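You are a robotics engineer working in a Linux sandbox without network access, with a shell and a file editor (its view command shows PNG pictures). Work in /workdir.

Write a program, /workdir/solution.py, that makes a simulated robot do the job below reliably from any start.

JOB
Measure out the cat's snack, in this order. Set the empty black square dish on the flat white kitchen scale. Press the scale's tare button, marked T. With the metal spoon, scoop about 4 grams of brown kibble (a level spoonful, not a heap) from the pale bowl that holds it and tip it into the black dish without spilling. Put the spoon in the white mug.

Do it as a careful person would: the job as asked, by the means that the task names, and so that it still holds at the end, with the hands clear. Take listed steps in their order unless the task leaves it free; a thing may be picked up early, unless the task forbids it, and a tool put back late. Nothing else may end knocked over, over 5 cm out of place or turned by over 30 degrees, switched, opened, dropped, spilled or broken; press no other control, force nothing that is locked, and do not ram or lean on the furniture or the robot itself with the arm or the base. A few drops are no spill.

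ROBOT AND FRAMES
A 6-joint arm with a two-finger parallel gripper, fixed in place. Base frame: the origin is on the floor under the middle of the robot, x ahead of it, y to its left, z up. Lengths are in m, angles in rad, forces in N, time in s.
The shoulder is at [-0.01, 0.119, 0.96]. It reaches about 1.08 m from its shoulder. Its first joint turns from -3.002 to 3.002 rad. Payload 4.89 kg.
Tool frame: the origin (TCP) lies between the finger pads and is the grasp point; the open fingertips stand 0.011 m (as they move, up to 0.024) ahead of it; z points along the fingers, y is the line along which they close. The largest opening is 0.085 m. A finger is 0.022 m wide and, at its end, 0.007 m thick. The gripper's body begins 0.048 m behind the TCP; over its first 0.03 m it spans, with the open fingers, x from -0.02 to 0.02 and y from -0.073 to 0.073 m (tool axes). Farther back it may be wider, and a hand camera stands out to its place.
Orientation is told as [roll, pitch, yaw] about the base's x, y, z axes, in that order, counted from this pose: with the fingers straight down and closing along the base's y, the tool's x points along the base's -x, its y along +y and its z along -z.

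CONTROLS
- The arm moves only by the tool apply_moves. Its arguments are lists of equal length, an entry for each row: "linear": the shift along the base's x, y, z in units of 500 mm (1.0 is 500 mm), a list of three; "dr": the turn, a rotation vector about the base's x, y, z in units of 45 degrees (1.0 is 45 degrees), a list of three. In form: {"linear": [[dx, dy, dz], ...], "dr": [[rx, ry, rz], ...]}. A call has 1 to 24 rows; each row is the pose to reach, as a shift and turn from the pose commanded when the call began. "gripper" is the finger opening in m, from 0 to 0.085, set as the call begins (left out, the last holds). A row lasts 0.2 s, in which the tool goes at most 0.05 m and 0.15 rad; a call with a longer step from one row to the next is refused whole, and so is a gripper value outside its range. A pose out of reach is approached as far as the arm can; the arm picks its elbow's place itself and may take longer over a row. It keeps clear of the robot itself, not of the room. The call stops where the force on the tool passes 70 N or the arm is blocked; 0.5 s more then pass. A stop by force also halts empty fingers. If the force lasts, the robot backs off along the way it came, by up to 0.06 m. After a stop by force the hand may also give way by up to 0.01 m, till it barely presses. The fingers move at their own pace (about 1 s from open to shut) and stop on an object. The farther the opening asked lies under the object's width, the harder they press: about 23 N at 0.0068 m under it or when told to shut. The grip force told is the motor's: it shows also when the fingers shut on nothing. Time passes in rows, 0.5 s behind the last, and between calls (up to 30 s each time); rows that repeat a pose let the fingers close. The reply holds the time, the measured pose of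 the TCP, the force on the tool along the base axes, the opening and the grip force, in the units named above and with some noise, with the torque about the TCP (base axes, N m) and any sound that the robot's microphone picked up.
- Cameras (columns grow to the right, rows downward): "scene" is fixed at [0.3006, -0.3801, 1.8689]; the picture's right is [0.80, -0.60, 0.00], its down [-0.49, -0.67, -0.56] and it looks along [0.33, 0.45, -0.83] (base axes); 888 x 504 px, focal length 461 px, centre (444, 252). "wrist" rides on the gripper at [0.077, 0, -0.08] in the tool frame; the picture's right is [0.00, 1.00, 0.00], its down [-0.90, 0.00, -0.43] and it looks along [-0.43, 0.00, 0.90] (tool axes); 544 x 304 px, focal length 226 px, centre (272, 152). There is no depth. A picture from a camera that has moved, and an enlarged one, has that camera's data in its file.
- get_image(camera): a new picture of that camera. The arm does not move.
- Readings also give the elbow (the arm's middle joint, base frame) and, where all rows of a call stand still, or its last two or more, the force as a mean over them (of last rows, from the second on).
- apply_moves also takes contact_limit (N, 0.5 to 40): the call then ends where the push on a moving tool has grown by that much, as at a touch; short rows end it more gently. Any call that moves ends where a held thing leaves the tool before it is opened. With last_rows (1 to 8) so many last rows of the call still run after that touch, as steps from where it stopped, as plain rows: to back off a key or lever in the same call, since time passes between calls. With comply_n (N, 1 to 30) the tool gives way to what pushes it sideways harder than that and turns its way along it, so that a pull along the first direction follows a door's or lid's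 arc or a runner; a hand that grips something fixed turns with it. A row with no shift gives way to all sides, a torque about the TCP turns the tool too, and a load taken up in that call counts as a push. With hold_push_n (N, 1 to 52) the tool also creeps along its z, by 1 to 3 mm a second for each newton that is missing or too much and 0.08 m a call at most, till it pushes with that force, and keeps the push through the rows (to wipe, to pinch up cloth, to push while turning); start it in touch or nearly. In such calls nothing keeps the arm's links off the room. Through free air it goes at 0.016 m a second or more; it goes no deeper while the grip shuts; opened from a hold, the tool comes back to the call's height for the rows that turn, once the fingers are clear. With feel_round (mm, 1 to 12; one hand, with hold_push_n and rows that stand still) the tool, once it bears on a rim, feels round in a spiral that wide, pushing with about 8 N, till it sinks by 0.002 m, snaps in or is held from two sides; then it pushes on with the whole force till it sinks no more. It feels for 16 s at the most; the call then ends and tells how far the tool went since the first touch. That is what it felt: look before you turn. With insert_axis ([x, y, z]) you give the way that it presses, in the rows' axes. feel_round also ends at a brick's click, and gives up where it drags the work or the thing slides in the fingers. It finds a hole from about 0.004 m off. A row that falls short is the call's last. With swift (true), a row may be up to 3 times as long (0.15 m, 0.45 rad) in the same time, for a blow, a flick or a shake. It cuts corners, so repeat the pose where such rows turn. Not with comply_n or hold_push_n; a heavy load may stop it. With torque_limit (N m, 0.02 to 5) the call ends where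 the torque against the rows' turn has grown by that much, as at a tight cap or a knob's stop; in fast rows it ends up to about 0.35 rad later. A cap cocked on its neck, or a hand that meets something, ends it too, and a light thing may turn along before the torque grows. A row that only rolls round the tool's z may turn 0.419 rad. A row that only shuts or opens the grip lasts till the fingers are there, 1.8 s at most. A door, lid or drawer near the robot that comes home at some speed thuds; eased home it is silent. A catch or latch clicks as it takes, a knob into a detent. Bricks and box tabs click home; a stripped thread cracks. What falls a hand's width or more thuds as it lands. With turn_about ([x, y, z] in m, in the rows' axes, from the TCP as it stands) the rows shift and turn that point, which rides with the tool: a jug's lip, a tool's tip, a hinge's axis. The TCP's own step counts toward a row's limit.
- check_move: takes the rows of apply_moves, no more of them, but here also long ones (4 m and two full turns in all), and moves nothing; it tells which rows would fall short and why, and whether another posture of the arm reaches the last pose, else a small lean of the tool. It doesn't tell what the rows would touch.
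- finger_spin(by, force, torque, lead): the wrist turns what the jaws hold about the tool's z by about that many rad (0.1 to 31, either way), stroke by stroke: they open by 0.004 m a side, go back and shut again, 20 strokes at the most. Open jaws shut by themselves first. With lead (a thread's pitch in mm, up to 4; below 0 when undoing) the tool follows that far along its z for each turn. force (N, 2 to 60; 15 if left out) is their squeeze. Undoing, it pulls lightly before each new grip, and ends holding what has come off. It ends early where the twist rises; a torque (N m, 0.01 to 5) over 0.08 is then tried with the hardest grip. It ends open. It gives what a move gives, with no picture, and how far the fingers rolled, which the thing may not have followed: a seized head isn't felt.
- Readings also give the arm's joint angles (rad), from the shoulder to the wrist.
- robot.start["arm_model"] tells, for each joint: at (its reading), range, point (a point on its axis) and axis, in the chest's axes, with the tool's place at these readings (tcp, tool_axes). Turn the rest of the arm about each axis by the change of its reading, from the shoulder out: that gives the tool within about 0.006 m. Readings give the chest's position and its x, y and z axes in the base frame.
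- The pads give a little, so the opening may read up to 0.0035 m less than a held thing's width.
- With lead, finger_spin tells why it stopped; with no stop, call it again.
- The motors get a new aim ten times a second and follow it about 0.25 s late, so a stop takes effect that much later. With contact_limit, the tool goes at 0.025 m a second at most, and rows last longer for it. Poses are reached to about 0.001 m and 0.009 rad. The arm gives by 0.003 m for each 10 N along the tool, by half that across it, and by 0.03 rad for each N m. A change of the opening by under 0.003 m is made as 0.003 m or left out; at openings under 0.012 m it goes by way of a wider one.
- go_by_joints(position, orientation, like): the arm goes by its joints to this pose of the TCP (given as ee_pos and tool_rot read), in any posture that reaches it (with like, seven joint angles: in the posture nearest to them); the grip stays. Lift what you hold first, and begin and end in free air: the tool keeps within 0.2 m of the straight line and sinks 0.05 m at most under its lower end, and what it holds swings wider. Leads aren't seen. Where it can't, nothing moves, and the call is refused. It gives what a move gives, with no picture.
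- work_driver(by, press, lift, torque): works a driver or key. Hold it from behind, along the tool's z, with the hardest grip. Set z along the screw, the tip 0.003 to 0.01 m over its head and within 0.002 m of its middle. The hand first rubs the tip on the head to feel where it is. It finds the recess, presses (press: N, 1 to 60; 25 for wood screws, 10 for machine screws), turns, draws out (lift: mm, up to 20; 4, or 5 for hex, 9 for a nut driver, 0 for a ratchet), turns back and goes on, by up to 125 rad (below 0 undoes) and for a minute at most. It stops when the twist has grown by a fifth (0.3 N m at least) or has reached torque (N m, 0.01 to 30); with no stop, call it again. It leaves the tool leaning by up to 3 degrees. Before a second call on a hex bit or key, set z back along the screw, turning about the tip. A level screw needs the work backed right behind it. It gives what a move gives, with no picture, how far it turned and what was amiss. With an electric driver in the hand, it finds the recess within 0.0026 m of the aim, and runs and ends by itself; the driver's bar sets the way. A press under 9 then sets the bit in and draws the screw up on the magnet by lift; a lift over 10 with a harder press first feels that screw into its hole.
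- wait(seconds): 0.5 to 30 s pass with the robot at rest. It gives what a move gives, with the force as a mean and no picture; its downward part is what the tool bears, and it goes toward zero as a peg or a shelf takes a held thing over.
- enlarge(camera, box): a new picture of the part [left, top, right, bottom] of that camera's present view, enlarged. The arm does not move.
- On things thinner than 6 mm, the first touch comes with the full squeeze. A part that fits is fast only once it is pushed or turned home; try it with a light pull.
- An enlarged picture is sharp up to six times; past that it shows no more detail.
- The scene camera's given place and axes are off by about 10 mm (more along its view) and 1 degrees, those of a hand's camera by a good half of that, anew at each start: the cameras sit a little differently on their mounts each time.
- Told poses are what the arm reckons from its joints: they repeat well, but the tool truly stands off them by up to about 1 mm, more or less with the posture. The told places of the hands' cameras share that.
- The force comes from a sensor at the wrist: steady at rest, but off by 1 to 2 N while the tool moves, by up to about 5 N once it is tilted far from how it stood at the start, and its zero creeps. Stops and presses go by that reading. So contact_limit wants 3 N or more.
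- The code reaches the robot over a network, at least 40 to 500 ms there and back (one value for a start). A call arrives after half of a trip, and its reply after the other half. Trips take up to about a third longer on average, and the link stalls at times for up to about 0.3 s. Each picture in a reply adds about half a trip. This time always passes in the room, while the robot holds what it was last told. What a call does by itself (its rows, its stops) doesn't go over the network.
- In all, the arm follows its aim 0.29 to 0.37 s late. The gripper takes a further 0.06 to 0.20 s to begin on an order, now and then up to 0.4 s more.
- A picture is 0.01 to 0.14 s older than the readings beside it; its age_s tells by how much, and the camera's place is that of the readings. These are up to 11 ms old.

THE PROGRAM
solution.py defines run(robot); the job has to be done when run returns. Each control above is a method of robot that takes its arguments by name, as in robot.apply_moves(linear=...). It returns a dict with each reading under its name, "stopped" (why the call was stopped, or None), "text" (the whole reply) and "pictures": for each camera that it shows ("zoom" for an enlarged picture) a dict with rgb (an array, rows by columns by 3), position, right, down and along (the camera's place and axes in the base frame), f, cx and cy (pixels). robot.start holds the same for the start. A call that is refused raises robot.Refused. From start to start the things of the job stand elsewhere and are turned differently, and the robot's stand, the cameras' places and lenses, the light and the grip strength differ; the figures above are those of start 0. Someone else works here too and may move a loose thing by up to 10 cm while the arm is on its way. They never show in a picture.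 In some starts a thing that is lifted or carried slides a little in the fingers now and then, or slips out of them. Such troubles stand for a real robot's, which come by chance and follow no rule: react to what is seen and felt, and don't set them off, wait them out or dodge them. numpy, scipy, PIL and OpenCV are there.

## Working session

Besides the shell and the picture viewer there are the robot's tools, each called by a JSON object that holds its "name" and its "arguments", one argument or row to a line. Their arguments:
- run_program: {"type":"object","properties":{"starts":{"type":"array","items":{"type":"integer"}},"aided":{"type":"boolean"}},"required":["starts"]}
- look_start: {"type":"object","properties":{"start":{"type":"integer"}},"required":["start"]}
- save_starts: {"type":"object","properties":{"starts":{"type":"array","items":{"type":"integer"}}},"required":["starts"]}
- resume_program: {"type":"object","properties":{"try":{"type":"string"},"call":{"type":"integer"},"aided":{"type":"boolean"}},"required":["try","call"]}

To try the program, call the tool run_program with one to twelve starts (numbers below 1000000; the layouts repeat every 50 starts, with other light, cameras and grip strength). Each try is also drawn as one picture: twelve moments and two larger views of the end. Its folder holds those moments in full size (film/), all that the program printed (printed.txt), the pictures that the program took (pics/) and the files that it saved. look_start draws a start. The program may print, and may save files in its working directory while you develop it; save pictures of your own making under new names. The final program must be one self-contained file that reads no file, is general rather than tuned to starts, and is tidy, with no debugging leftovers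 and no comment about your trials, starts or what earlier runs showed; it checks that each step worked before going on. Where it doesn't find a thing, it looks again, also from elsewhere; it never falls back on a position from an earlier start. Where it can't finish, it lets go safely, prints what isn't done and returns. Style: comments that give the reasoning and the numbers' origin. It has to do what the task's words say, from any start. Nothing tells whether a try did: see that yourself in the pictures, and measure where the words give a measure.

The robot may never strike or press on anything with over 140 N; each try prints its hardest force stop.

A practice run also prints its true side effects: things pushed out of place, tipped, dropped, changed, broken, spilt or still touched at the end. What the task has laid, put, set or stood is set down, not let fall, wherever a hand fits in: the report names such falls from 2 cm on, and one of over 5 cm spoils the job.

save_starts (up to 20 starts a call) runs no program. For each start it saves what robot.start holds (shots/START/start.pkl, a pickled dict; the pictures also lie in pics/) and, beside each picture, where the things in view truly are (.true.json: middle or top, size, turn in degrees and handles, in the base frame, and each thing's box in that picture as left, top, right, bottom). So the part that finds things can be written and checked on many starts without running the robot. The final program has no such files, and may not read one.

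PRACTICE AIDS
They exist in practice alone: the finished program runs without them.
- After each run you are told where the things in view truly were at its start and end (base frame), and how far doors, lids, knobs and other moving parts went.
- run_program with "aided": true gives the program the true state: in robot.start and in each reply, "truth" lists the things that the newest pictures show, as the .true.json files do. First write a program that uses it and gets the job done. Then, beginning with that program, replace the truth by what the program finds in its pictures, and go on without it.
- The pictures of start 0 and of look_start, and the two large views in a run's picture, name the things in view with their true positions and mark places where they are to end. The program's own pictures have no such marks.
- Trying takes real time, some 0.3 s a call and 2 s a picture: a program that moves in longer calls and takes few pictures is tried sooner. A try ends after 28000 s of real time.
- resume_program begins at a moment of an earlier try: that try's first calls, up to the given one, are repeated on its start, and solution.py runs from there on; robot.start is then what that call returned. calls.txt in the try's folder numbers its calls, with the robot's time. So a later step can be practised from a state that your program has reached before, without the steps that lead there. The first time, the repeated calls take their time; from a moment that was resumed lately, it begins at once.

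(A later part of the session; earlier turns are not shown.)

```bash
cd /workdir && cat src/c_scale.py src/d_things.py
```

```text
# ---------------------------------------------------------------------------------------
# The scale. Its frame: origin in the middle of the display, x toward the pan, y to the left.

SCALE_HEIGHT = 0.018
DISPLAY_HALF = np.array([0.012, 0.030])
BUTTON_AT, BUTTON_RADIUS, BUTTON_HEIGHT = np.array([0.0, -0.055, 0.0]), 0.008, 0.003
PAN_AT = np.array([0.104, 0.0, 0.0])
BODY_AT, BODY_HALF = np.array([0.086, 0.0, 0.0]), np.array([0.11, 0.085])
DISPLAY = Outline(*rounded_box(*DISPLAY_HALF, 0.0, 0.002), [(0.0, 0.0)], brightness, 0.06)


def find_scale(view, centre, half):
    """The display near this point: a green box with the black button in line with it."""
    step = 0.001
    grid = level_grid(centre, half, step)
    rgb, seen = view.colours(grid)
    green = cv2.GaussianBlur(greenness(rgb), (0, 0), 1.5)
    green -= ndimage.uniform_filter(green, 90)
    mask = cv2.morphologyEx(((green > 0.04) & seen).astype(np.uint8), cv2.MORPH_CLOSE,
                            np.ones((9, 9), np.uint8))
    best = None
    for contour in cv2.findContours(mask, cv2.RETR_EXTERNAL, cv2.CHAIN_APPROX_NONE)[0]:
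        # Swapped, the contour's points are (row, column), which is (x, y).
        middle, sides, angle = cv2.minAreaRect(np.ascontiguousarray(contour[..., ::-1]))
        if not (0.016 < min(sides) * step < 0.034 and 0.046 < max(sides) * step < 0.075):
            continue
        at = grid[0, 0] + np.array([*middle, 0.0]) * step
        across = angle * DEG + (np.pi / 2 if sides[0] > sides[1] else 0.0)
        for heading in (across, across + np.pi):
            if button_shows(view, at, heading):
                found = DISPLAY.fit(view, at, wrapped(heading), (0.004, 0.003, 0.002))
                if best is None or found.score > best.score:
                    best = found
    return best if best is not None and best.score > 0.4 else None


def button_shows(view, at, heading):
    """Whether a dark spot on a bright top lies where this scale's button would be."""
    rgb, seen = view.colours(level_grid(at + turned(heading) @ BUTTON_AT, 0.014, 0.001))
    grey = rgb.mean(-1)
    dark = grey < 0.5 * np.percentile(grey, 75)
    display = view.colours(level_grid(at, 0.012, 0.001))[0].mean(-1)
    return (seen.mean() > 0.6 and 0.06 < dark.mean() < 0.4 and dark[7:-7, 7:-7].mean() > 0.25
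            and np.percentile(grey, 75) > np.percentile(display, 75))


def solve_mount(sightings):
    """The camera's true seat and the display's pose, from (view, found) pairs.

    The display's edges, carried back from every picture, must fall on one box. Turning
    the hand shows the camera's sideways error, tilting it the error along the tool.
    Returns the mount, the scale and the worst picture's median misfit.
    """
    marks = []
    for view, found in sightings:
        points, normals, offsets, sharp, seen = DISPLAY.edges(view, found.at, found.heading, 0.0018)
        use = sharp & seen
        marks.append((view.picture, view.pixels(points + normals * offsets[:, None])[use], use))

    def misfits(x):
        result = []
        for picture, pixels, use in marks:
            local = (View(picture, x[:6]).on_plane(pixels, x[8]) - x[6:9]) @ turned(x[9])
            normals = DISPLAY.normals[use]
            result.append((local * normals).sum(1) - np.abs(normals[:, :2]) @ x[10:])
        return result

    first = sightings[0][1]
    # The weak pull of the mount toward zero only matters if too few views are left.
    x = least_squares(lambda x: np.concatenate(misfits(x) + [0.05 * x[:6]]),
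                      np.r_[np.zeros(6), first.at, first.heading, DISPLAY_HALF],
                      x_scale=0.001, loss="soft_l1", f_scale=0.0004).x
    worst = max(np.median(np.abs(misfit)) for misfit in misfits(x))
    return x[:6], Found(x[6:9], x[9], first.score), worst




# The display's bold digits, each stretched to fill 7 by 9 cells.
DIGITS = np.array([[[cell == "#" for cell in glyph] for glyph in row.split()] for row in """
..###.. ...##.. .#####. ..####. ...###. .###### ..####. ####### .#####. .#####.
.##.##. #####.. ###.### .##.### ...###. .##.... .##.### ....### ###.### ###.##.
##...## ...##.. .....## .....## ..####. .##.... ##..... ....##. ##...## ##...##
##...## ...##.. ....### ....##. .##.##. .#####. ######. ...##.. .##.##. ##...##
##...## ...##.. ...###. ..####. .#..##. .##.### ####### ...##.. .#####. #######
##...## ...##.. ..###.. ....### ##..##. .....## ##...## ..##... ##...## .######
##...## ...##.. .##.... ##...## ####### .#...## ##...## ..##... ##...## .....##
.##.##. ..###.. ###.... ###.### ....##. ###.### .##.### ..##... ###.### ###.##.
..###.. ####### ####### .#####. ....##. .####.. .#####. .###... .#####. .####..
""".strip().splitlines()], np.float32).transpose(1, 0, 2)


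def read_grams(view, scale):
    """The whole grams on the display, or None if it cannot be read."""
    down, right = np.arange(-0.0112, 0.0113, 0.0002), np.arange(-0.028, 0.0281, 0.0002)
    face = np.stack(np.broadcast_arrays(-down[:, None], -right[None, :], 0.0), -1)
    rgb, seen = view.colours(scale.at + face @ turned(scale.heading).T)
    grey = cv2.GaussianBlur(rgb.mean(-1), (0, 0), 1)
    ink = grey < np.percentile(grey, [3, 60]).mean()
    labels, _ = ndimage.label(ink)
    boxes = sorted((box for box in ndimage.find_objects(labels) if ink[box].sum() > 100),
                   key=lambda box: box[1].start)
    if not seen.all() or len(boxes) < 2:
        return None
    text = ""
    for box in boxes[:-1]:                       # the last sign is the unit, "g"
        height, width = ink[box].shape
        if height < 30:
            text += "-"
            continue
        # A digit is 0.7 as wide as it is high; blur can join two of them.
        for part in np.array_split(ink[box], max(round(width / height / 0.75), 1), axis=1):
            glyph = cv2.resize(part.astype(np.float32), (7, 9), interpolation=cv2.INTER_AREA)
            likeness = [np.corrcoef(glyph.ravel(), digit.ravel())[0, 1] for digit in DIGITS]
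            if not max(likeness) > 0.6:
                return None
            text += str(np.argmax(likeness))
    return int(text) if text.removeprefix("-").isdigit() else None


# ---------------------------------------------------------------------------------------
# The loose things

DISH_HALF, DISH_HEIGHT = 0.0505, 0.044
DISH_REACH = 0.064              # from its middle to a corner
BOWL_RADIUS, BOWL_HEIGHT = 0.0653, 0.043
MUG_RADIUS, MUG_WALL, MUG_HEIGHT, MUG_FLOOR = 0.039, 0.0035, 0.096, 0.013

# The spoon's frame: origin under its tip as it lies, x from the handle to the tip.
SPOON_LENGTH, HANDLE_THICKNESS = 0.179, 0.003
CUP_HALF, CUP_HEIGHT = np.array([0.0275, 0.0175]), 0.008

PIECE_RADIUS = 0.0043
PIECE_GRAMS = 0.43              # the scale's reading over the count of pieces in the dish


def cup_rim():
    """Points and normals of the cup's elliptic rim, but for the stretch at the handle."""
    angles = np.linspace(-155 * DEG, 155 * DEG, 44)
    circle = np.column_stack([np.cos(angles), np.sin(angles)])
    normals = circle / CUP_HALF
    return (circle - (1, 0)) * CUP_HALF, normals / np.linalg.norm(normals, axis=1)[:, None]


def spoon_outline():
    """About its middle: the cup's rim, the handle (7 mm wide, growing to 14) and its end."""
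    points, normals = (list(part) for part in cup_rim())
    heights = [CUP_HEIGHT] * len(points)
    for share in np.linspace(0.05, 0.95, 28):
        x = -2 * CUP_HALF[0] - share * (SPOON_LENGTH - 2 * CUP_HALF[0])
        for side in (1, -1):
            points.append((x, side * 0.0035 * (1 + share)))
            normals.append((0.0, side))
    for y in (-0.003, 0.0, 0.003):
        points.append((-SPOON_LENGTH, y))
        normals.append((-1.0, 0.0))
    heights += [HANDLE_THICKNESS] * (len(points) - len(heights))
    return Outline(np.array(points) + (SPOON_LENGTH / 2, 0.0), np.array(normals),
                   [(0.0, np.array(heights))], warmth, 0.07)


def mug_outline():
    """The mug's rim is a bright ring: its inner edge, and its outer edge facing in."""
    points, normals = rounded_box(MUG_RADIUS, MUG_RADIUS, MUG_RADIUS, 0.004)
    return Outline(np.vstack([points - MUG_WALL * normals, points]), np.vstack([normals, -normals]),
                   [(0.0, MUG_HEIGHT)], brightness, 0.08)


# Colour tests, each set about half way between the thing's own contrast and none.

def is_black(outline, view, found):
    return np.median(outline.contrast(view, found, 0.012)[0]) < -0.7


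def holds_kibble(outline, view, found):
    return np.percentile(outline.contrast(view, found, 0.045, drop=0.032)[1], 75) > 0.35


def is_steel(outline, view, found):
    brighter, warmer = outline.contrast(view, found, 0.003)
    return np.median(warmer) < -0.12 and abs(np.median(brighter)) < 0.7


def is_white(outline, view, found):
    rim = view.colours((found.at + outline.rings[0])[None])[0]
    return np.median(brightness(rim)) > np.median(brightness(view.rgb))


# `least_score` is low where part of the outline never shows: the dish's foot in its own
# shadow, the mug's rim in front of its own white wall.
Thing = namedtuple("Thing", "name outline headings least_score colour_test")

DISH = Thing("dish", Outline(*rounded_box(DISH_HALF, DISH_HALF, 0.018, 0.004),
                             [(0.0, DISH_HEIGHT), (0.002, 0.004)], brightness, 0.2),
             tuple(np.arange(0, 90, 6) * DEG), 0.55, is_black)
BOWL = Thing("bowl", Outline(*rounded_box(BOWL_RADIUS, BOWL_RADIUS, BOWL_RADIUS, 0.004),
                             [(0.0, BOWL_HEIGHT), (0.0053, 0.026), (0.009, 0.0155), (0.013, 0.01)],
                             lambda rgb: warmth(rgb) - brightness(rgb), 0.12),
             (0.0,), 0.55, holds_kibble)
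SPOON = Thing("spoon", spoon_outline(), tuple(np.arange(0, 360, 4) * DEG), 0.7, is_steel)
MUG = Thing("mug", mug_outline(), (0.0,), 0.48, is_white)
CUP = Outline(*cup_rim(), [(0.0, CUP_HEIGHT)], warmth, 0.07)


def spot(thing, view, centre, half):
    """The thing, if the picture shows it within `half` of the centre and near enough."""
    for found in thing.outline.search(view, centre, half, thing.headings):
        # Past 2.3 mm to a pixel, any streak passes for an edge.
        if (found.score >= thing.least_score and view.pixel_size(found.at) < 0.0023
                and thing.colour_test(thing.outline, view, found)):
            return found
    return None


def count_pieces(views):
    """The pieces of kibble on the held spoon, from pictures given in the spoon's frame.

    The pictures are taken from places side by side: the load stays put in them, while
    the kibble in the bowl below shifts and drops out. What is left is covered with discs
    of a piece's size, those along its free edge first, so that heaped pieces count too.
    """
    radius = 10
    grid = level_grid(np.array([-0.015, 0.0, CUP_HEIGHT + PIECE_RADIUS]), 0.038,
                      PIECE_RADIUS / radius)
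    colours, seen = zip(*(view.colours(grid) for view in views))
    colours, seen = [cv2.GaussianBlur(rgb, (0, 0), 0.8) for rgb in colours], np.all(seen, 0)
    warm = np.min([warmth(rgb) for rgb in colours], 0)
    steel, kibble = np.percentile(warm[seen], [15, 98])
    brown = seen & (warm > steel + max(0.38 * (kibble - steel), 0.3))
    if not brown.any():
        return 0
    shades = np.array([brightness(rgb) - np.median(brightness(rgb)[brown]) for rgb in colours])
    load = brown & (np.ptp(shades, axis=0) < 0.18)

    def share(mask, inner, outer):
        distance = np.hypot(*np.mgrid[-13:14, -13:14]) / radius
        ring = ((distance >= inner) & (distance <= outer)).astype(np.float32)
        return cv2.filter2D(mask.astype(np.float32), -1, ring / ring.sum())

    bare = seen & ~load
    outside, free_edge = share(bare, 0.0, 0.9), share(bare, 1.05, 1.25)
    rows, columns = np.indices(load.shape)
    count = 0
    while True:
        gain = share(load, 0.0, 1.0)
        merit = np.where((outside < 0.12) & (gain > 0.15), gain + free_edge - 3 * outside, -np.inf)
        row, column = np.unravel_index(merit.argmax(), merit.shape)
        if merit[row, column] == -np.inf:
            return count
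        load &= np.hypot(rows - row, columns - column) > 1.1 * radius
        count += 1
```

```bash
cd /workdir && cat src/f_hand.py
```

```text
# ---------------------------------------------------------------------------------------
# The arm

# The TCP's place, and the tool's heading and dip as in tool_axes.
Pose = namedtuple("Pose", "at heading dip")


def shifted(pose, shift):
    return pose._replace(at=pose.at + shift)


class Hand:
    """Moves the tool along straight legs and takes pictures with its camera."""

    def __init__(self, robot):
        self.robot = robot
        self.mount = np.zeros(6)
        self.focal = robot.start["pictures"]["wrist"]["f"]
        self.least_opening = None       # while something is held: less means it is gone
        self._note(robot.start)
        self.aim, self.aim_axes = self.at, self.axes

    def _note(self, reply):
        self.at = np.array(reply["ee_pos"], float)
        self.axes = Rotation.from_euler("xyz", reply["tool_rot"]).as_matrix() @ tool_axes(np.pi)
        self.opening = reply["opening"]
        self.joints = reply["joint angles"]
        if self.holds and (self.opening < self.least_opening
                           or "left the" in (reply["stopped"] or "")):
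            self.least_opening = None
            self.aim, self.aim_axes = self.at, self.axes
            raise Setback("the held thing slipped out")

    @property
    def holds(self):
        return self.least_opening is not None

    @property
    def pose(self):
        """The commanded pose, its heading counted so that the wrist's stop is not crossed."""
        side = np.cross(UP, self.aim_axes[:, 1])
        by_joints = np.pi + self.joints[0] - self.joints[-1]
        return Pose(self.aim, by_joints + wrapped(np.arctan2(side[1], side[0]) - by_joints),
                    np.arctan2(-self.aim_axes[2, 0], -self.aim_axes[2, 2]))

    def nearest_heading(self, heading):
        """The heading, or the nearest that the last joint's +-3.05 rad allow from here."""
        middle = np.pi + self.joints[0]
        return middle + np.clip(wrapped(heading - middle), -3.0, 3.0)

    def try_move(self, *poses, step=0.04, turn=0.13, hold=0, **options):
        """Go through the poses, at most `step` and `turn` to a row; False if cut short."""
        rows, last = [], self.pose
        for pose in poses:
            swing = np.hypot(pose.heading - last.heading, pose.dip - last.dip)
            count = int(max(np.linalg.norm(pose.at - last.at) / step, swing / turn)) + 1
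            for share in np.arange(1, count + 1) / count:
                at, heading, dip = (a + (b - a) * share for a, b in zip(last, pose))
                rows.append((at, tool_axes(heading, dip)))
            last = pose
        rows += rows[-1:] * hold
        return all(self._run(rows[i:i + 24], options) for i in range(0, len(rows), 24))

    def _run(self, rows, options):
        reply = self.robot.apply_moves(
            linear=[((at - self.aim) / 0.5).tolist() for at, _ in rows],
            dr=[(Rotation.from_matrix(axes @ self.aim_axes.T).as_rotvec() / (45 * DEG)).tolist()
                for _, axes in rows], **options)
        self._note(reply)
        at, axes = rows[-1]
        lag = Rotation.from_matrix(self.axes @ axes.T).as_rotvec()
        done = (not reply["stopped"] and np.linalg.norm(self.at - at) < 0.008
                and np.linalg.norm(lag) < 0.05)
        # Rows count from the commanded pose, which is not told. After a whole move it is
        # the last row; leaning a quarter toward the reading bleeds off old errors without
        # doubling the arm's 1 mm scatter. After a stop it is where the tool stands.
        share = 0.25 if done else 1.0
        self.aim = at + share * (self.at - at)
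        self.aim_axes = Rotation.from_rotvec(share * lag).as_matrix() @ axes
        return done

    def move(self, *poses, **options):
        if not self.try_move(*poses, **options):
            raise Trouble("the arm was stopped on its way")

    def touches(self, pose, limit=3, step=0.002):
        """Creep toward the pose; whether a push of `limit` newtons ended the move."""
        return not self.try_move(pose, step=step, contact_limit=limit)

    def rise(self, height, **options):
        self.move(shifted(self.pose, height * UP), **options)

    def open(self, opening):
        """Let go, giving the fingers the second that they need."""
        self.least_opening = None
        self.try_move(self.pose, hold=4, gripper=opening)

    def shut_on(self, least, most):
        """Shut the fingers; whether they now hold something of about this thickness."""
        self.try_move(self.pose, hold=5, gripper=0.0)
        if least < self.opening < most:
            self.least_opening = least
        return self.holds

    def _view(self, reply, camera):
        """The reply's picture, less what each finger and its links hide."""
        picture = reply["pictures"][camera]
        # The camera's told place is also the freshest reading of the tool's.
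        self.axes = told_axes(picture) @ CAMERA_AXES.T
        self.at = np.asarray(picture["position"]) - self.axes @ CAMERA_AT
        view = View(picture, self.mount)
        gap = self.opening / 2
        tip = FINGER_REACH + 0.002 - 0.013 * (self.opening / WIDE_OPEN) ** 2
        for side in (1, -1):
            pad = [(x, side * y, z) for x in (-0.013, 0.013) for y in (gap - 0.002, gap + 0.011)
                   for z in (tip, tip - 0.04)]
            links = [(x, side * y, z) for x in (-0.016, 0.016) for y, z in
                     ((gap - 0.002, tip - 0.035), (gap + 0.02, tip - 0.035),
                      (max(gap - 0.02, 0.0), -0.05), (0.075, -0.05))]
            for part in (pad, links):
                view.hide(self.at + np.array(part) @ self.axes.T)
        return view

    def look(self):
        return self._view(self.robot.get_image(camera="wrist"), "wrist")

    @property
    def camera(self):
        """The camera's true place and axes in the tool's frame."""
        return (CAMERA_AT + CAMERA_AXES @ self.mount[:3],
                CAMERA_AXES @ Rotation.from_rotvec(self.mount[3:]).as_matrix())

    def look_closely(self, points):
        """An enlarged picture that takes in these points, as far as the camera sees them."""
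        at, axes = self.camera
        local = ((points - self.at) @ self.axes - at) @ axes
        pixels = CAMERA_SIZE / 2 + self.focal * local[:, :2] / local[:, 2:]
        size = CAMERA_SIZE * np.clip((np.ptp(pixels, axis=0) / CAMERA_SIZE).max(), 0.17, 1.0)
        corner = np.clip((pixels.min(0) + pixels.max(0) - size) / 2, 0, CAMERA_SIZE - size)
        box = [int(value) for value in (*corner, *(corner + size))]
        return self._view(self.robot.enlarge(camera="wrist", box=box), "zoom")

    def pose_to_see(self, target, pixel, distance, heading, dip):
        """The pose from which the target shows at this pixel, this far from the camera."""
        ray = np.append((np.array(pixel) - CAMERA_SIZE / 2) / self.focal, 1.0)
        offset = CAMERA_AT + CAMERA_AXES @ ray * distance / np.linalg.norm(ray)
        return Pose(target - tool_axes(heading, dip) @ offset, heading, dip)


# The spoon is pinched by its handle's edges, with the cup under the camera. The tool is
# tilted in that grip, which keeps it more upright when the spoon points down; any more
# tilt leaves too little pad on the 3 mm edge.
GRIP_TILT = 11 * DEG
PAD_HEEL = np.array([-FINGER_HALF_WIDTH, 0.0, FINGER_REACH])


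class HeldSpoon:
    """Where the spoon sits in the hand. It can slide, and pivot about the pads' heel."""

    def __init__(self, hand):
        self.hand = hand
        self.tilt, self.aside = GRIP_TILT, 0.0
        # A load overhangs the tip: the picture's top edge should pass 16 mm beyond it.
        camera, axes = hand.camera
        edge = axes @ (0.0, -CAMERA_SIZE[1] / 2 / hand.focal, 1.0) @ self.axes
        origin = (camera - PAD_HEEL) @ self.axes
        in_sight = origin[0] + edge[0] * (CUP_HEIGHT + PIECE_RADIUS - origin[2]) / edge[2]
        self.length = self.first_length = float(np.clip(in_sight - 0.016, 0.083, 0.093))

    @property
    def axes(self):
        sin, cos = np.sin(self.tilt), np.cos(self.tilt)
        return np.array([[cos, 0.0, sin], [0.0, -1.0, 0.0], [sin, 0.0, -cos]])

    def in_tool(self, points):
        return PAD_HEEL + (np.asarray(points) + (self.length, self.aside, 0.0)) @ self.axes.T

    def in_base(self, points):
        return self.hand.at + self.in_tool(points) @ self.hand.axes.T

    def own(self, view):
        """The picture just taken, in the spoon's frame."""
        return view.in_frame(self.in_base(np.zeros(3)), self.hand.axes @ self.axes)

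    def pose(self, tip, heading, pitch):
        """The tool's pose for the spoon's tip at this point, pitched down by so much."""
        dip = pitch - self.tilt
        return Pose(tip - tool_axes(heading, dip) @ self.in_tool(CUP_HEIGHT * UP), heading, dip)

    def measure(self, view):
        """Take the seat from the cup's rim in the picture; whether it is still a good one."""
        found = CUP.fit(self.own(view), np.zeros(3), 0.0, (0.006, 0.003, 0.002), lifted=True)
        if found.score > 0.5:
            self.tilt -= found.at[2] / (self.length - CUP_HALF[0])
            self.length += found.at[0]
            self.aside += found.at[1]
        return (abs(self.tilt - GRIP_TILT) < 7 * DEG and abs(self.aside) < 0.006
                and abs(self.length - self.first_length) < 0.006)

    def hide_in(self, view, margin):
        """Mask the handle, and the cup with this margin round it."""
        rim = CUP.rings[0] + margin * CUP.normals
        view.hide(self.in_base(rim))
        view.hide(self.in_base([(x, y, 0.002) for x in (-0.05, -0.12) for y in (-0.008, 0.008)]))
        return view
```

```bash
cd /workdir && cat src/g_job.py
```

```text
# ---------------------------------------------------------------------------------------
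# Finding things and getting to them

# Tall appliances line the back of the worktop, from 0.16 behind the scale's display. The
# hand travels in a lane in front of them, and looks from no farther in than its own
# width allows.
LANE, LANE_LIMIT = 0.055, 0.09

# Calibration views of the display: heading, dip, pixel and distance.
CALIBRATION = [(180, 0, (272, 90), 0.19), (180, 0, (420, 110), 0.27), (255, 25, (330, 130), 0.22),
               (255, -20, (272, 125), 0.20), (180, 20, (140, 70), 0.24), (105, 25, (220, 60), 0.20),
               (105, -20, (272, 140), 0.21)]


class Kitchen:
    """The hand at the worktop, with what it has seen there."""

    def __init__(self, robot):
        self.hand = Hand(robot)
        self.worktop = USUAL_WORKTOP
        self.scale = None
        self.front = None           # the display's x when first seen; the lane counts from it
        self.last_seen = {}         # for each thing, the places to look first

    def above(self, at, height):
        return np.array([at[0], at[1], self.worktop + height])

    def on_scale(self, offset):
        return self.scale.at + turned(self.scale.heading) @ offset

    def place_of(self, thing):
        return self.last_seen[thing.name][0]

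    def note(self, thing, at):
        self.last_seen[thing.name].insert(0, at)
        del self.last_seen[thing.name][3:]

    def travel(self, pose, **options):
        """A free move. A long one goes up, along the lane, and straight down at its end."""
        here, legs = self.hand.pose, []
        if flat_distance(here.at, pose.at) > 0.05 or abs(here.heading - pose.heading) > 0.3:
            z = max(here.at[2], pose.at[2])
            start, end = (shifted(p, (z - p.at[2]) * UP) for p in (here, pose))
            lane = [shifted(p, np.array([min(self.front + LANE - p.at[0], 0.0), 0.0, 0.0]))
                    for p in (start, end)]
            legs = [start, *lane, end]
        self.hand.move(*legs, pose, **options)

    def get_bearings(self):
        """Look along the worktop, and calibrate the camera on the scale's display."""
        survey = []
        # The first three stations take in the worktop within reach; the others look again
        # from higher up and from farther to the sides.
        for x, y, height in ((0.54, 0.35, 0.29), (0.54, 0.05, 0.29), (0.54, -0.28, 0.29),
                             (0.5, -0.5, 0.33), (0.58, -0.25, 0.35), (0.48, -0.1, 0.33),
                             (0.5, 0.55, 0.33)):
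            if self.scale is not None and len(survey) >= 3:
                break
            self.hand.move(Pose(self.above((x, y), height), np.pi, 5 * DEG), gripper=WIDE_OPEN)
            view, centre = self.hand.look(), (x + 0.1, y)
            survey.append((view.picture, centre))
            self.scale = self.scale or find_scale(view, self.above(centre, SCALE_HEIGHT), 0.25)
        if self.scale is None:
            raise Trouble("the scale was not found")
        self.calibrate()
        self.front, self.worktop = self.scale.at[0], self.scale.at[2] - SCALE_HEIGHT
        for thing in (DISH, BOWL, SPOON, MUG):
            sightings = [spot(thing, View(picture, self.hand.mount), self.above(centre, 0.0), 0.24)
                         for picture, centre in survey]
            # White things on the scale's spot are the scale itself.
            self.last_seen[thing.name] = [
                found.at for found in sorted(filter(None, sightings), key=lambda f: -f.score)
                if thing is DISH or self.lift_at(found.at) == 0]

    def calibrate(self):
        for _ in range(3):
            sightings = []
            for heading, dip, pixel, distance in CALIBRATION:
                self.hand.move(self.hand.pose_to_see(self.scale.at, pixel, distance,
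                                                     heading * DEG, dip * DEG))
                view = self.hand.look()
                found = find_scale(view, self.scale.at, 0.14)
                if found is not None:
                    sightings.append((view, found))
            if len(sightings) >= 5:
                mount, scale, misfit = solve_mount(sightings)
                # A good fit leaves 0.3 mm; much more means that the scale moved meanwhile.
                if misfit < 0.0008:
                    self.hand.mount, self.scale = mount, scale
                    return
            if sightings:
                self.scale = sightings[-1][1]
        raise Trouble("the camera could not be calibrated on the scale")

    def lift_at(self, at):
        """How high the scale holds a dish here: fully, with one edge, or not at all."""
        local = (at - self.on_scale(BODY_AT)) @ turned(self.scale.heading)
        outside = (np.abs(local[:2]) - BODY_HALF).max()
        return SCALE_HEIGHT if outside < 0 else 0.012 if outside < DISH_HALF - 0.003 else 0.0

    def spot(self, thing, view, guess, half):
        """The thing near the guess, standing on the worktop or, if it is the dish, the scale."""
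        for lift in (SCALE_HEIGHT, 0.0, 0.012) if thing is DISH else (0.0,):
            found = spot(thing, view, self.above(guess, lift), half)
            if found is not None and (thing is not DISH or self.lift_at(found.at) == lift):
                return found
        return None

    def look_at(self, at):
        """A picture of this point from the lane, with the hand empty and wide open."""
        # From 0.034 behind it, the point shows well clear of the fingers. If the lane does
        # not allow that, the hand goes higher and dips, which turns the view to the back.
        x = min(at[0] + 0.034, self.front + LANE_LIMIT)
        short = at[0] + 0.034 - x
        stand = self.above((x, at[1]), 0.16 + min(short, 0.1))
        dip = min(np.arctan2(short, stand[2] + 0.08 - at[2]), 27 * DEG)
        self.travel(Pose(stand, np.pi, dip), gripper=WIDE_OPEN)
        return self.hand.look()

    def locate(self, thing):
        """Find a thing from close by: where it was last seen, else all along the worktop."""
        sweep = [np.array([self.front + depth, self.scale.at[1] + along, 0.0])
                 for depth, alongs in ((0.06, (0.0, 0.2, 0.4, 0.6, 0.8)), (0.22, (0.7, 0.5, 0.3)))
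                 for along in alongs]
        for guess in self.last_seen[thing.name] + sweep:
            # Off the middle of the picture a find is less sure, so it gets a second look.
            for half in (0.15, 0.04, 0.04):
                view = self.look_at(self.above(guess, thing.outline.rings[0, 0, 2]))
                found = self.spot(thing, view, guess, half)
                if found is None:
                    break
                if flat_distance(found.at, guess) < 0.02:
                    self.note(thing, found.at)
                    return found
                guess = found.at
        raise Trouble(f"the {thing.name} was not found")

    def confirm(self, thing, found):
        """From the last pose before the grasp: the thing's place, if it is still there."""
        again = self.spot(thing, self.hand.look(), found.at, 0.02)
        if again is None or flat_distance(again.at, found.at) > 0.006:
            raise Setback(f"the {thing.name} is not where it was")
        return found._replace(at=again.at)

    def scale_stands(self, view):
        """Whether the display is still in its place; if not, note where it is now."""
        found = DISPLAY.fit(view, self.scale.at, self.scale.heading, (0.004, 0.003, 0.002))
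        if found.score > 0.35 and flat_distance(found.at, self.scale.at) < 0.003:
            return True
        self.scale = find_scale(view, self.scale.at, 0.15) or self.scale
        return False

    def read_display(self):
        """The grams shown, read from where the hand stands; None if they cannot be read."""
        corners = [self.on_scale(np.array([x, y, 0.0])) for x in (-0.025, 0.025)
                   for y in (-0.042, 0.042)]
        view = self.hand.look_closely(np.array(corners))
        return read_grams(view, DISPLAY.fit(view, self.scale.at, self.scale.heading, (0.003, 0.002)))

    def weigh(self):
        """Go to the scale with the hand empty and read it, from a few sides if need be."""
        for aside in (0.0, 0.03, -0.03):
            self.scale_stands(self.look_at(self.scale.at + (-0.02, aside, 0.0)))
            grams = self.read_display()
            if grams is not None:
                return grams
        raise Trouble("the scale's display could not be read")


# ---------------------------------------------------------------------------------------
# The job

TARGET_GRAMS = 4

# The spoon works along the worktop, toward the robot's right: the hand then leans over
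# the lane, and not toward the appliances or the robot's own body.
STROKE = 270 * DEG
CARRY_HEIGHT = 0.08             # of the tip; the dish on the scale stands 0.062 high

# Into the mug the hand leans toward the robot and a little left, away from the kettle.
MUG_HEADING, MUG_PITCH = 155 * DEG, 64 * DEG

STEPS = ("setting the dish on the scale", "taring the scale", "measuring out 4 g of kibble",
         "putting the spoon in the mug")


def least_pitch(reach, height):
    """The flattest the spoon can lie with its tip there and its handle clear of the rim."""
    pitches = np.arange(0, 80, 0.25) * DEG
    over_rim = (height + (reach + BOWL_RADIUS - 0.004) * np.tan(pitches)
                - CUP_HEIGHT / np.cos(pitches) - BOWL_HEIGHT)
    return pitches[np.argmax(over_rim > 0.003)]


class Job(Kitchen):
    def __init__(self, robot):
        super().__init__(robot)
        self.done = set()
        self.spoon = None           # its seat, while it is held
        self.spoon_rest = None      # the pose in which it was picked up
        self.load = 0               # pieces on the spoon
        self.grams = 0              # the display's last reading since the tare
        self.served = 0             # pieces tipped into the dish

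    def work(self):
        self.get_bearings()
        for _ in range(12):
            try:
                self.place_dish()
                if STEPS[1] not in self.done:
                    self.tare()
                if STEPS[3] in self.done:
                    return self.check_snack()
                self.grams = self.weigh() if self.served else 0
                self.locate(BOWL)
                self.locate(MUG)
                self.pick_up_spoon()
                self.measure_out()
                self.put_spoon_in_mug()
            except Setback as setback:
                print(f"Looking again: {setback}.")
                self.free_hand()
        raise Trouble("too many setbacks")

    def free_hand(self):
        """Put down what is held, the spoon where it came from, and lift the hand clear."""
        try:
            if self.hand.holds and self.spoon is not None:
                if self.load:
                    self.tip_back(self.hover(BOWL))
                self.travel(shifted(self.spoon_rest, 0.06 * UP))
                self.hand.move(shifted(self.spoon_rest, 0.012 * UP), step=0.02)
            if self.hand.holds:
                self.hand.touches(shifted(self.hand.pose, -0.06 * UP))
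        except Setback:
            if self.hand.holds:
                self.load = 0
                return self.free_hand()
        self.spoon, self.load = None, 0
        self.hand.open(0.026)
        self.hand.rise(max(self.worktop + 0.14 - self.hand.at[2], 0.02))

    # The dish

    def place_dish(self):
        """See that the dish stands in the middle of the pan, and put it there if not."""
        self.done.discard(STEPS[0])
        for _ in range(3):
            dish = self.locate(DISH)
            if flat_distance(dish.at, self.on_scale(PAN_AT)) < 0.012:
                self.done.add(STEPS[0])
                return
            bowl = self.locate(BOWL)
            self.carry_dish(self.pinch_dish(dish, bowl), bowl)
            self.scale_stands(self.look_at(self.scale.at))
        raise Setback("the dish is not on the pan")

    @staticmethod
    def dish_pose(foot, heading):
        """The pinch on a wall of a dish standing there, the pads reaching half way down."""
        wall = foot + (DISH_HALF - 0.0015) * level(heading - np.pi / 2)
        return Pose(wall + (DISH_HEIGHT / 2 + FINGER_REACH + 0.001) * UP, heading, 0.0)

    def pinch_dish(self, dish, bowl):
        """The dish is wider than the grip, so take the wall that faces the robot."""
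        def merit(heading):
            gap = flat_distance(self.dish_pose(dish.at, heading).at, bowl.at) - BOWL_RADIUS
            return np.cos(heading - STROKE + 10 * DEG) - 50 * max(0.04 - gap, 0.0)

        heading = self.hand.nearest_heading(max(dish.heading + np.arange(4) * np.pi / 2, key=merit))
        heading = min(heading, 300 * DEG)
        self.travel(shifted(self.dish_pose(dish.at, heading), 0.04 * UP), gripper=0.03)
        dish = self.confirm(DISH, dish)
        if self.hand.touches(self.dish_pose(dish.at, heading), limit=4, step=0.005):
            raise Setback("a finger met the dish's rim")
        if not self.hand.shut_on(0.0012, 0.008):         # the wall reads 2.8 mm
            raise Setback("the fingers missed the dish")
        return dish._replace(heading=heading)

    def carry_dish(self, dish, bowl):
        """Carry it low, so that a slip does no harm: just over the scale, or the bowl."""
        pan, heading = self.on_scale(PAN_AT), STROKE + self.scale.heading
        path = [dish.at, pan]
        if flat_distance(dish.at, pan) > 0.08:
            path[1:1] = [np.array([min(at[0], self.front + LANE), at[1], at[2]]) for at in path]
        nearest = min(flat_distance(point, bowl.at) for a, b in zip(path, path[1:])
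                      for point in np.linspace(a, b, 20))
        height = 0.012 + (BOWL_HEIGHT if nearest < BOWL_RADIUS + DISH_REACH + 0.008 else SCALE_HEIGHT)
        self.hand.move(self.dish_pose(self.above(dish.at, height), dish.heading), step=0.012)
        self.note(DISH, pan)
        self.hand.move(*(self.dish_pose(self.above(at, height), heading) for at in path[1:]),
                       step=0.025)
        if not self.scale_stands(self.hand.look()):
            pan, heading = self.on_scale(PAN_AT), STROKE + self.scale.heading
            self.hand.move(self.dish_pose(self.above(pan, height), heading), step=0.025)
        if not self.hand.touches(self.dish_pose(self.above(pan, -0.005), heading)):
            raise Setback("the dish met nothing to stand on")
        self.hand.open(0.03)
        self.hand.rise(0.05, step=0.02)

    # The tare

    def tare(self):
        """Press T with the shut fingertips, harder each time, until the display shows 0."""
        if self.weigh() <= 0:
            raise Setback("the scale does not feel the dish")
        for force in (8, 14, 24, 40):
            button = self.on_scale(BUTTON_AT) + (BUTTON_HEIGHT + FINGER_REACH) * UP
            over = Pose(button + 0.012 * UP, np.pi, 0.0)
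            self.travel(shifted(over, 0.04 * UP), gripper=0.0)
            self.hand.move(over, step=0.02)
            if not self.scale_stands(self.hand.look()):
                raise Setback("the scale is not where it was")
            # The arm gives 0.3 mm to the newton, and the button travels 2 mm.
            self.hand.touches(over._replace(at=button - (0.006 + 0.0003 * force) * UP), force)
            self.hand.move(shifted(over, 0.04 * UP), step=0.02)
            if self.weigh() == 0:
                self.done.add(STEPS[1])
                return
        raise Trouble("the scale did not tare")

    # The spoon

    def pick_up_spoon(self):
        found, seat = self.locate(SPOON), HeldSpoon(self.hand)
        self.travel(Pose(self.above(found.at, 0.14), np.pi, 0.0), gripper=0.024)
        # Where the wrist's stop leaves the fingers a few degrees off, they square the
        # spoon up as they shut.
        heading = self.hand.nearest_heading(found.heading)

        def grasp(spoon):
            heel = spoon.at + (SPOON_LENGTH / 2 - seat.length) * level(spoon.heading)
            return Pose(heel - tool_axes(heading, -GRIP_TILT) @ PAD_HEEL, heading, -GRIP_TILT)

        self.travel(shifted(grasp(found), 0.025 * UP))
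        pose = grasp(self.confirm(SPOON, found))
        # The handle is only 3 mm thick, so the fingertips have to rest on the worktop.
        self.hand.move(shifted(pose, 0.007 * UP), step=0.01)
        if not self.hand.touches(shifted(pose, -0.006 * UP)) or self.hand.at[2] > pose.at[2] + 0.0025:
            raise Setback("the fingers did not reach the worktop beside the spoon")
        if not self.hand.shut_on(0.005, 0.013):          # the handle is 9 mm wide there
            raise Setback("the fingers missed the spoon")
        self.spoon, self.spoon_rest = seat, pose
        self.hand.rise(0.02, step=0.005)
        if not seat.measure(self.hand.look()):
            raise Setback("the spoon sits badly in the fingers")

    def spoon_pose(self, vessel, reach, height, pitch, aside=0.0, heading=STROKE):
        """The tip `reach` past a vessel's middle, `height` over the worktop."""
        tip = self.above(vessel, height) + reach * level(heading) + aside * level(heading + np.pi / 2)
        return self.spoon.pose(tip, heading, pitch)

    def hover(self, thing):
        """Bring the spoon, level, over the bowl or dish, and find that again past it."""
        # A load stays on at 0.1 m/s, but slides off at a tilt of 12 degrees.
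        step = 0.02 if self.load else 0.035
        for height in (CARRY_HEIGHT, CARRY_HEIGHT + 0.06, CARRY_HEIGHT):
            guess = self.place_of(thing)
            self.travel(self.spoon_pose(guess, 0.02, height, 0.0), step=step)
            view = self.hand.look()
            if not self.load and not self.spoon.measure(view):
                raise Setback("the spoon has shifted in the fingers")
            found = self.spot(thing, self.spoon.hide_in(view, 0.016 if self.load else 0.002),
                              guess, 0.13)
            if found is not None:
                self.note(thing, found.at)
                if height == CARRY_HEIGHT and flat_distance(found.at, guess) < 0.012:
                    return found.at
        raise Setback(f"the {thing.name} is not where it was")

    def scoop(self, bowl, start):
        """Push the pieces ahead of `start` to the bowl's wall, lift them, and count them.

        The kibble lies one piece deep and only rolls ahead of the spoon in the open, so
        the tip follows the bowl's floor (7 mm up) and wall at about 4 mm, while the spoon
        flattens as fast as the rim behind it allows.
        """
        floor, steep = 0.0115, 55 * DEG
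        self.hand.move(self.spoon_pose(bowl, start, 0.06, 20 * DEG),
                       self.spoon_pose(bowl, start - 0.002, 0.022, steep), step=0.025)
        self.hand.move(self.spoon_pose(bowl, start, floor, steep), step=0.004)
        path = [(reach, floor, steep + (least_pitch(reach, floor) - steep) * share)
                for share in (0.25, 0.5, 0.75, 1.0) for reach in [start + (0.04 - start) * share]]
        path += [(reach, height, least_pitch(reach, height)) for reach, height in
                 ((0.045, 0.0145), (0.05, 0.017), (0.054, 0.024), (0.056, 0.035))]
        path += [(0.05, 0.048, 2 * DEG)]
        self.hand.move(*(self.spoon_pose(bowl, *point) for point in path),
                       self.spoon_pose(bowl, 0.038, 0.058, 0.0, -0.009), step=0.007, turn=0.08)
        front = [(x, y, CUP_HEIGHT) for x in (-0.05, 0.024) for y in (-0.04, 0.04)]
        views = [self.spoon.own(self.hand.look_closely(self.spoon.in_base(front)))]
        self.hand.move(self.spoon_pose(bowl, 0.038, 0.058, 0.0, 0.009), step=0.01)
        views.append(self.spoon.own(self.hand.look_closely(self.spoon.in_base(front))))
        return count_pieces(views)

    def tip_back(self, bowl):
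        self.hand.move(*(self.spoon_pose(bowl, reach, height, pitch * DEG) for reach, height, pitch in
                         ((0.025, 0.06, 0), (0.022, 0.032, 35), (0.022, 0.032, 47), (0.022, 0.06, 10))),
                       step=0.02)
        self.load = 0

    def fill_spoon(self, wanted):
        """Scoop until the spoon holds about this many pieces; a wrong load goes back."""
        # The later the stroke starts, the fewer pieces it gathers, give or take two.
        start = 0.014 + 0.003 * (TARGET_GRAMS / PIECE_GRAMS - wanted)
        for slack in (0.8,) * 6 + (1.8,) * 4 + (2.8,) * 3:
            bowl = self.hover(BOWL)
            self.load = 1
            count = self.scoop(bowl, float(np.clip(start, -0.01, 0.038)))
            if count and abs(count - wanted) < slack:
                self.load = count
                return True
            self.tip_back(bowl)
            start += 0.0015 * (count - wanted)
        return False

    def tip_into_dish(self):
        """Tip the load off low inside the dish, and read the display from above it."""
        dish = self.hover(DISH)
        if flat_distance(dish, self.on_scale(PAN_AT)) > 0.02:
            raise Setback("the dish is no longer on the pan")
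        self.served, self.load = self.served + self.load, 0
        self.hand.move(*(self.spoon_pose(dish, reach, height, pitch * DEG) for reach, height, pitch in
                         ((0.018, 0.072, 0), (0.015, 0.06, 15), (0.01, 0.045, 35), (0.01, 0.045, 50))),
                       step=0.008, turn=0.08, hold=2)
        self.hand.move(self.spoon_pose(dish, 0.01, 0.075, 35 * DEG),
                       self.spoon_pose(dish, 0.02, CARRY_HEIGHT, 0.0, -0.03), step=0.025, hold=3)
        self.grams = self.read_display()
        if self.grams is None:
            raise Setback("the display cannot be read past the spoon")

    def measure_out(self):
        """One spoonful should do; more is only added if the display says it is short."""
        for _ in range(3):
            if self.grams >= TARGET_GRAMS:
                break
            # The display rounds to whole grams; within that, go by the pieces counted.
            there = np.clip(self.served * PIECE_GRAMS, self.grams - 0.4, self.grams + 0.4)
            if not self.fill_spoon((TARGET_GRAMS - there) / PIECE_GRAMS):
                break
            self.tip_into_dish()
        if abs(self.grams - TARGET_GRAMS) <= 1:
            self.done.add(STEPS[2])

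    # The mug

    def mug_mouth(self, view, mug):
        """The brightness across the mug's mouth, counted from that of its rim."""
        grid = level_grid(mug + MUG_HEIGHT * UP, MUG_RADIUS, 0.001)
        radius = np.linalg.norm((grid - mug)[..., :2], axis=-1)
        shade = cv2.GaussianBlur(brightness(view.colours(grid)[0]), (0, 0), 1.5)
        return (shade - np.percentile(shade[radius < MUG_RADIUS], 90))[radius < MUG_RADIUS - 0.007]

    def put_spoon_in_mug(self):
        """Stand the spoon on the mug's floor, its handle at the far rim, and let it lean."""
        guess = self.place_of(MUG)
        lane = self.above((self.front + LANE - 0.04, guess[1] + 0.06), 0.0)
        self.travel(self.spoon_pose(lane, 0.0, CARRY_HEIGHT, 0.0, heading=MUG_HEADING), step=0.035)
        if not self.spoon.measure(self.hand.look()):
            raise Setback("the spoon has shifted in the fingers")
        # From before and beside the mug, the camera sees all of its rim past the spoon.
        beside = self.spoon_pose(guess, 0.07, MUG_HEIGHT + 0.03, 45 * DEG, -0.07, MUG_HEADING)
        self.hand.move(self.spoon_pose(lane, 0.0, MUG_HEIGHT + 0.03, 25 * DEG, heading=MUG_HEADING),
                       beside, step=0.03)
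        view = self.spoon.hide_in(self.hand.look(), 0.002)
        found = self.spot(MUG, view, guess, 0.02)
        if found is None or flat_distance(found.at, guess) > 0.008:
            raise Setback("the mug is not where it was")
        mug, empty = found.at, self.mug_mouth(view, found.at)

        # With the tip 18 mm toward the robot, the handle passes the far rim by 6 mm and
        # the fingers the near one by 10 mm.
        def entry(height):
            return self.spoon_pose(mug, 0.018, height, MUG_PITCH, heading=MUG_HEADING)

        self.hand.move(entry(MUG_HEIGHT + 0.02), step=0.025)
        if self.hand.touches(entry(MUG_FLOOR + 0.003), limit=4, step=0.005):
            if self.hand.at[2] > entry(MUG_FLOOR + 0.012).at[2]:
                self.hand.move(entry(MUG_HEIGHT + 0.02), beside, step=0.02)
                raise Setback("the spoon met the mug on its way in")
        self.spoon = None
        self.hand.open(0.017)
        self.hand.move(shifted(self.hand.pose, -0.06 * self.hand.aim_axes[:, 2]), step=0.01)
        self.hand.move(shifted(beside, 0.02 * UP), beside, step=0.03)
        view = self.hand.look()
        found = self.spot(MUG, view, mug, 0.02)
        # The handle crosses a tenth or more of the mouth.
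        if np.mean(np.abs(self.mug_mouth(view, found.at if found else mug) - empty) > 0.2) < 0.05:
            raise Setback("the spoon does not show in the mug")
        self.done.add(STEPS[3])

    def check_snack(self):
        """A last reading, and the hand up and away from everything."""
        self.grams = self.weigh()
        if abs(self.grams - TARGET_GRAMS) > 1:
            self.done.discard(STEPS[2])
        self.hand.rise(0.1)


def run(robot):
    job = Job(robot)
    try:
        job.work()
    except (Trouble, robot.Refused) as trouble:
        print(f"Stopping: {trouble}.")
        try:
            job.free_hand()
        except (Trouble, robot.Refused):
            job.hand.open(0.026)
    missing = [step for step in STEPS if step not in job.done]
    if missing:
        print(f"Not done: {'; '.join(missing)}. The scale last showed {job.grams} g.")
    else:
        print(f"Done: the scale shows {job.grams} g, and the spoon is in the mug.")
```

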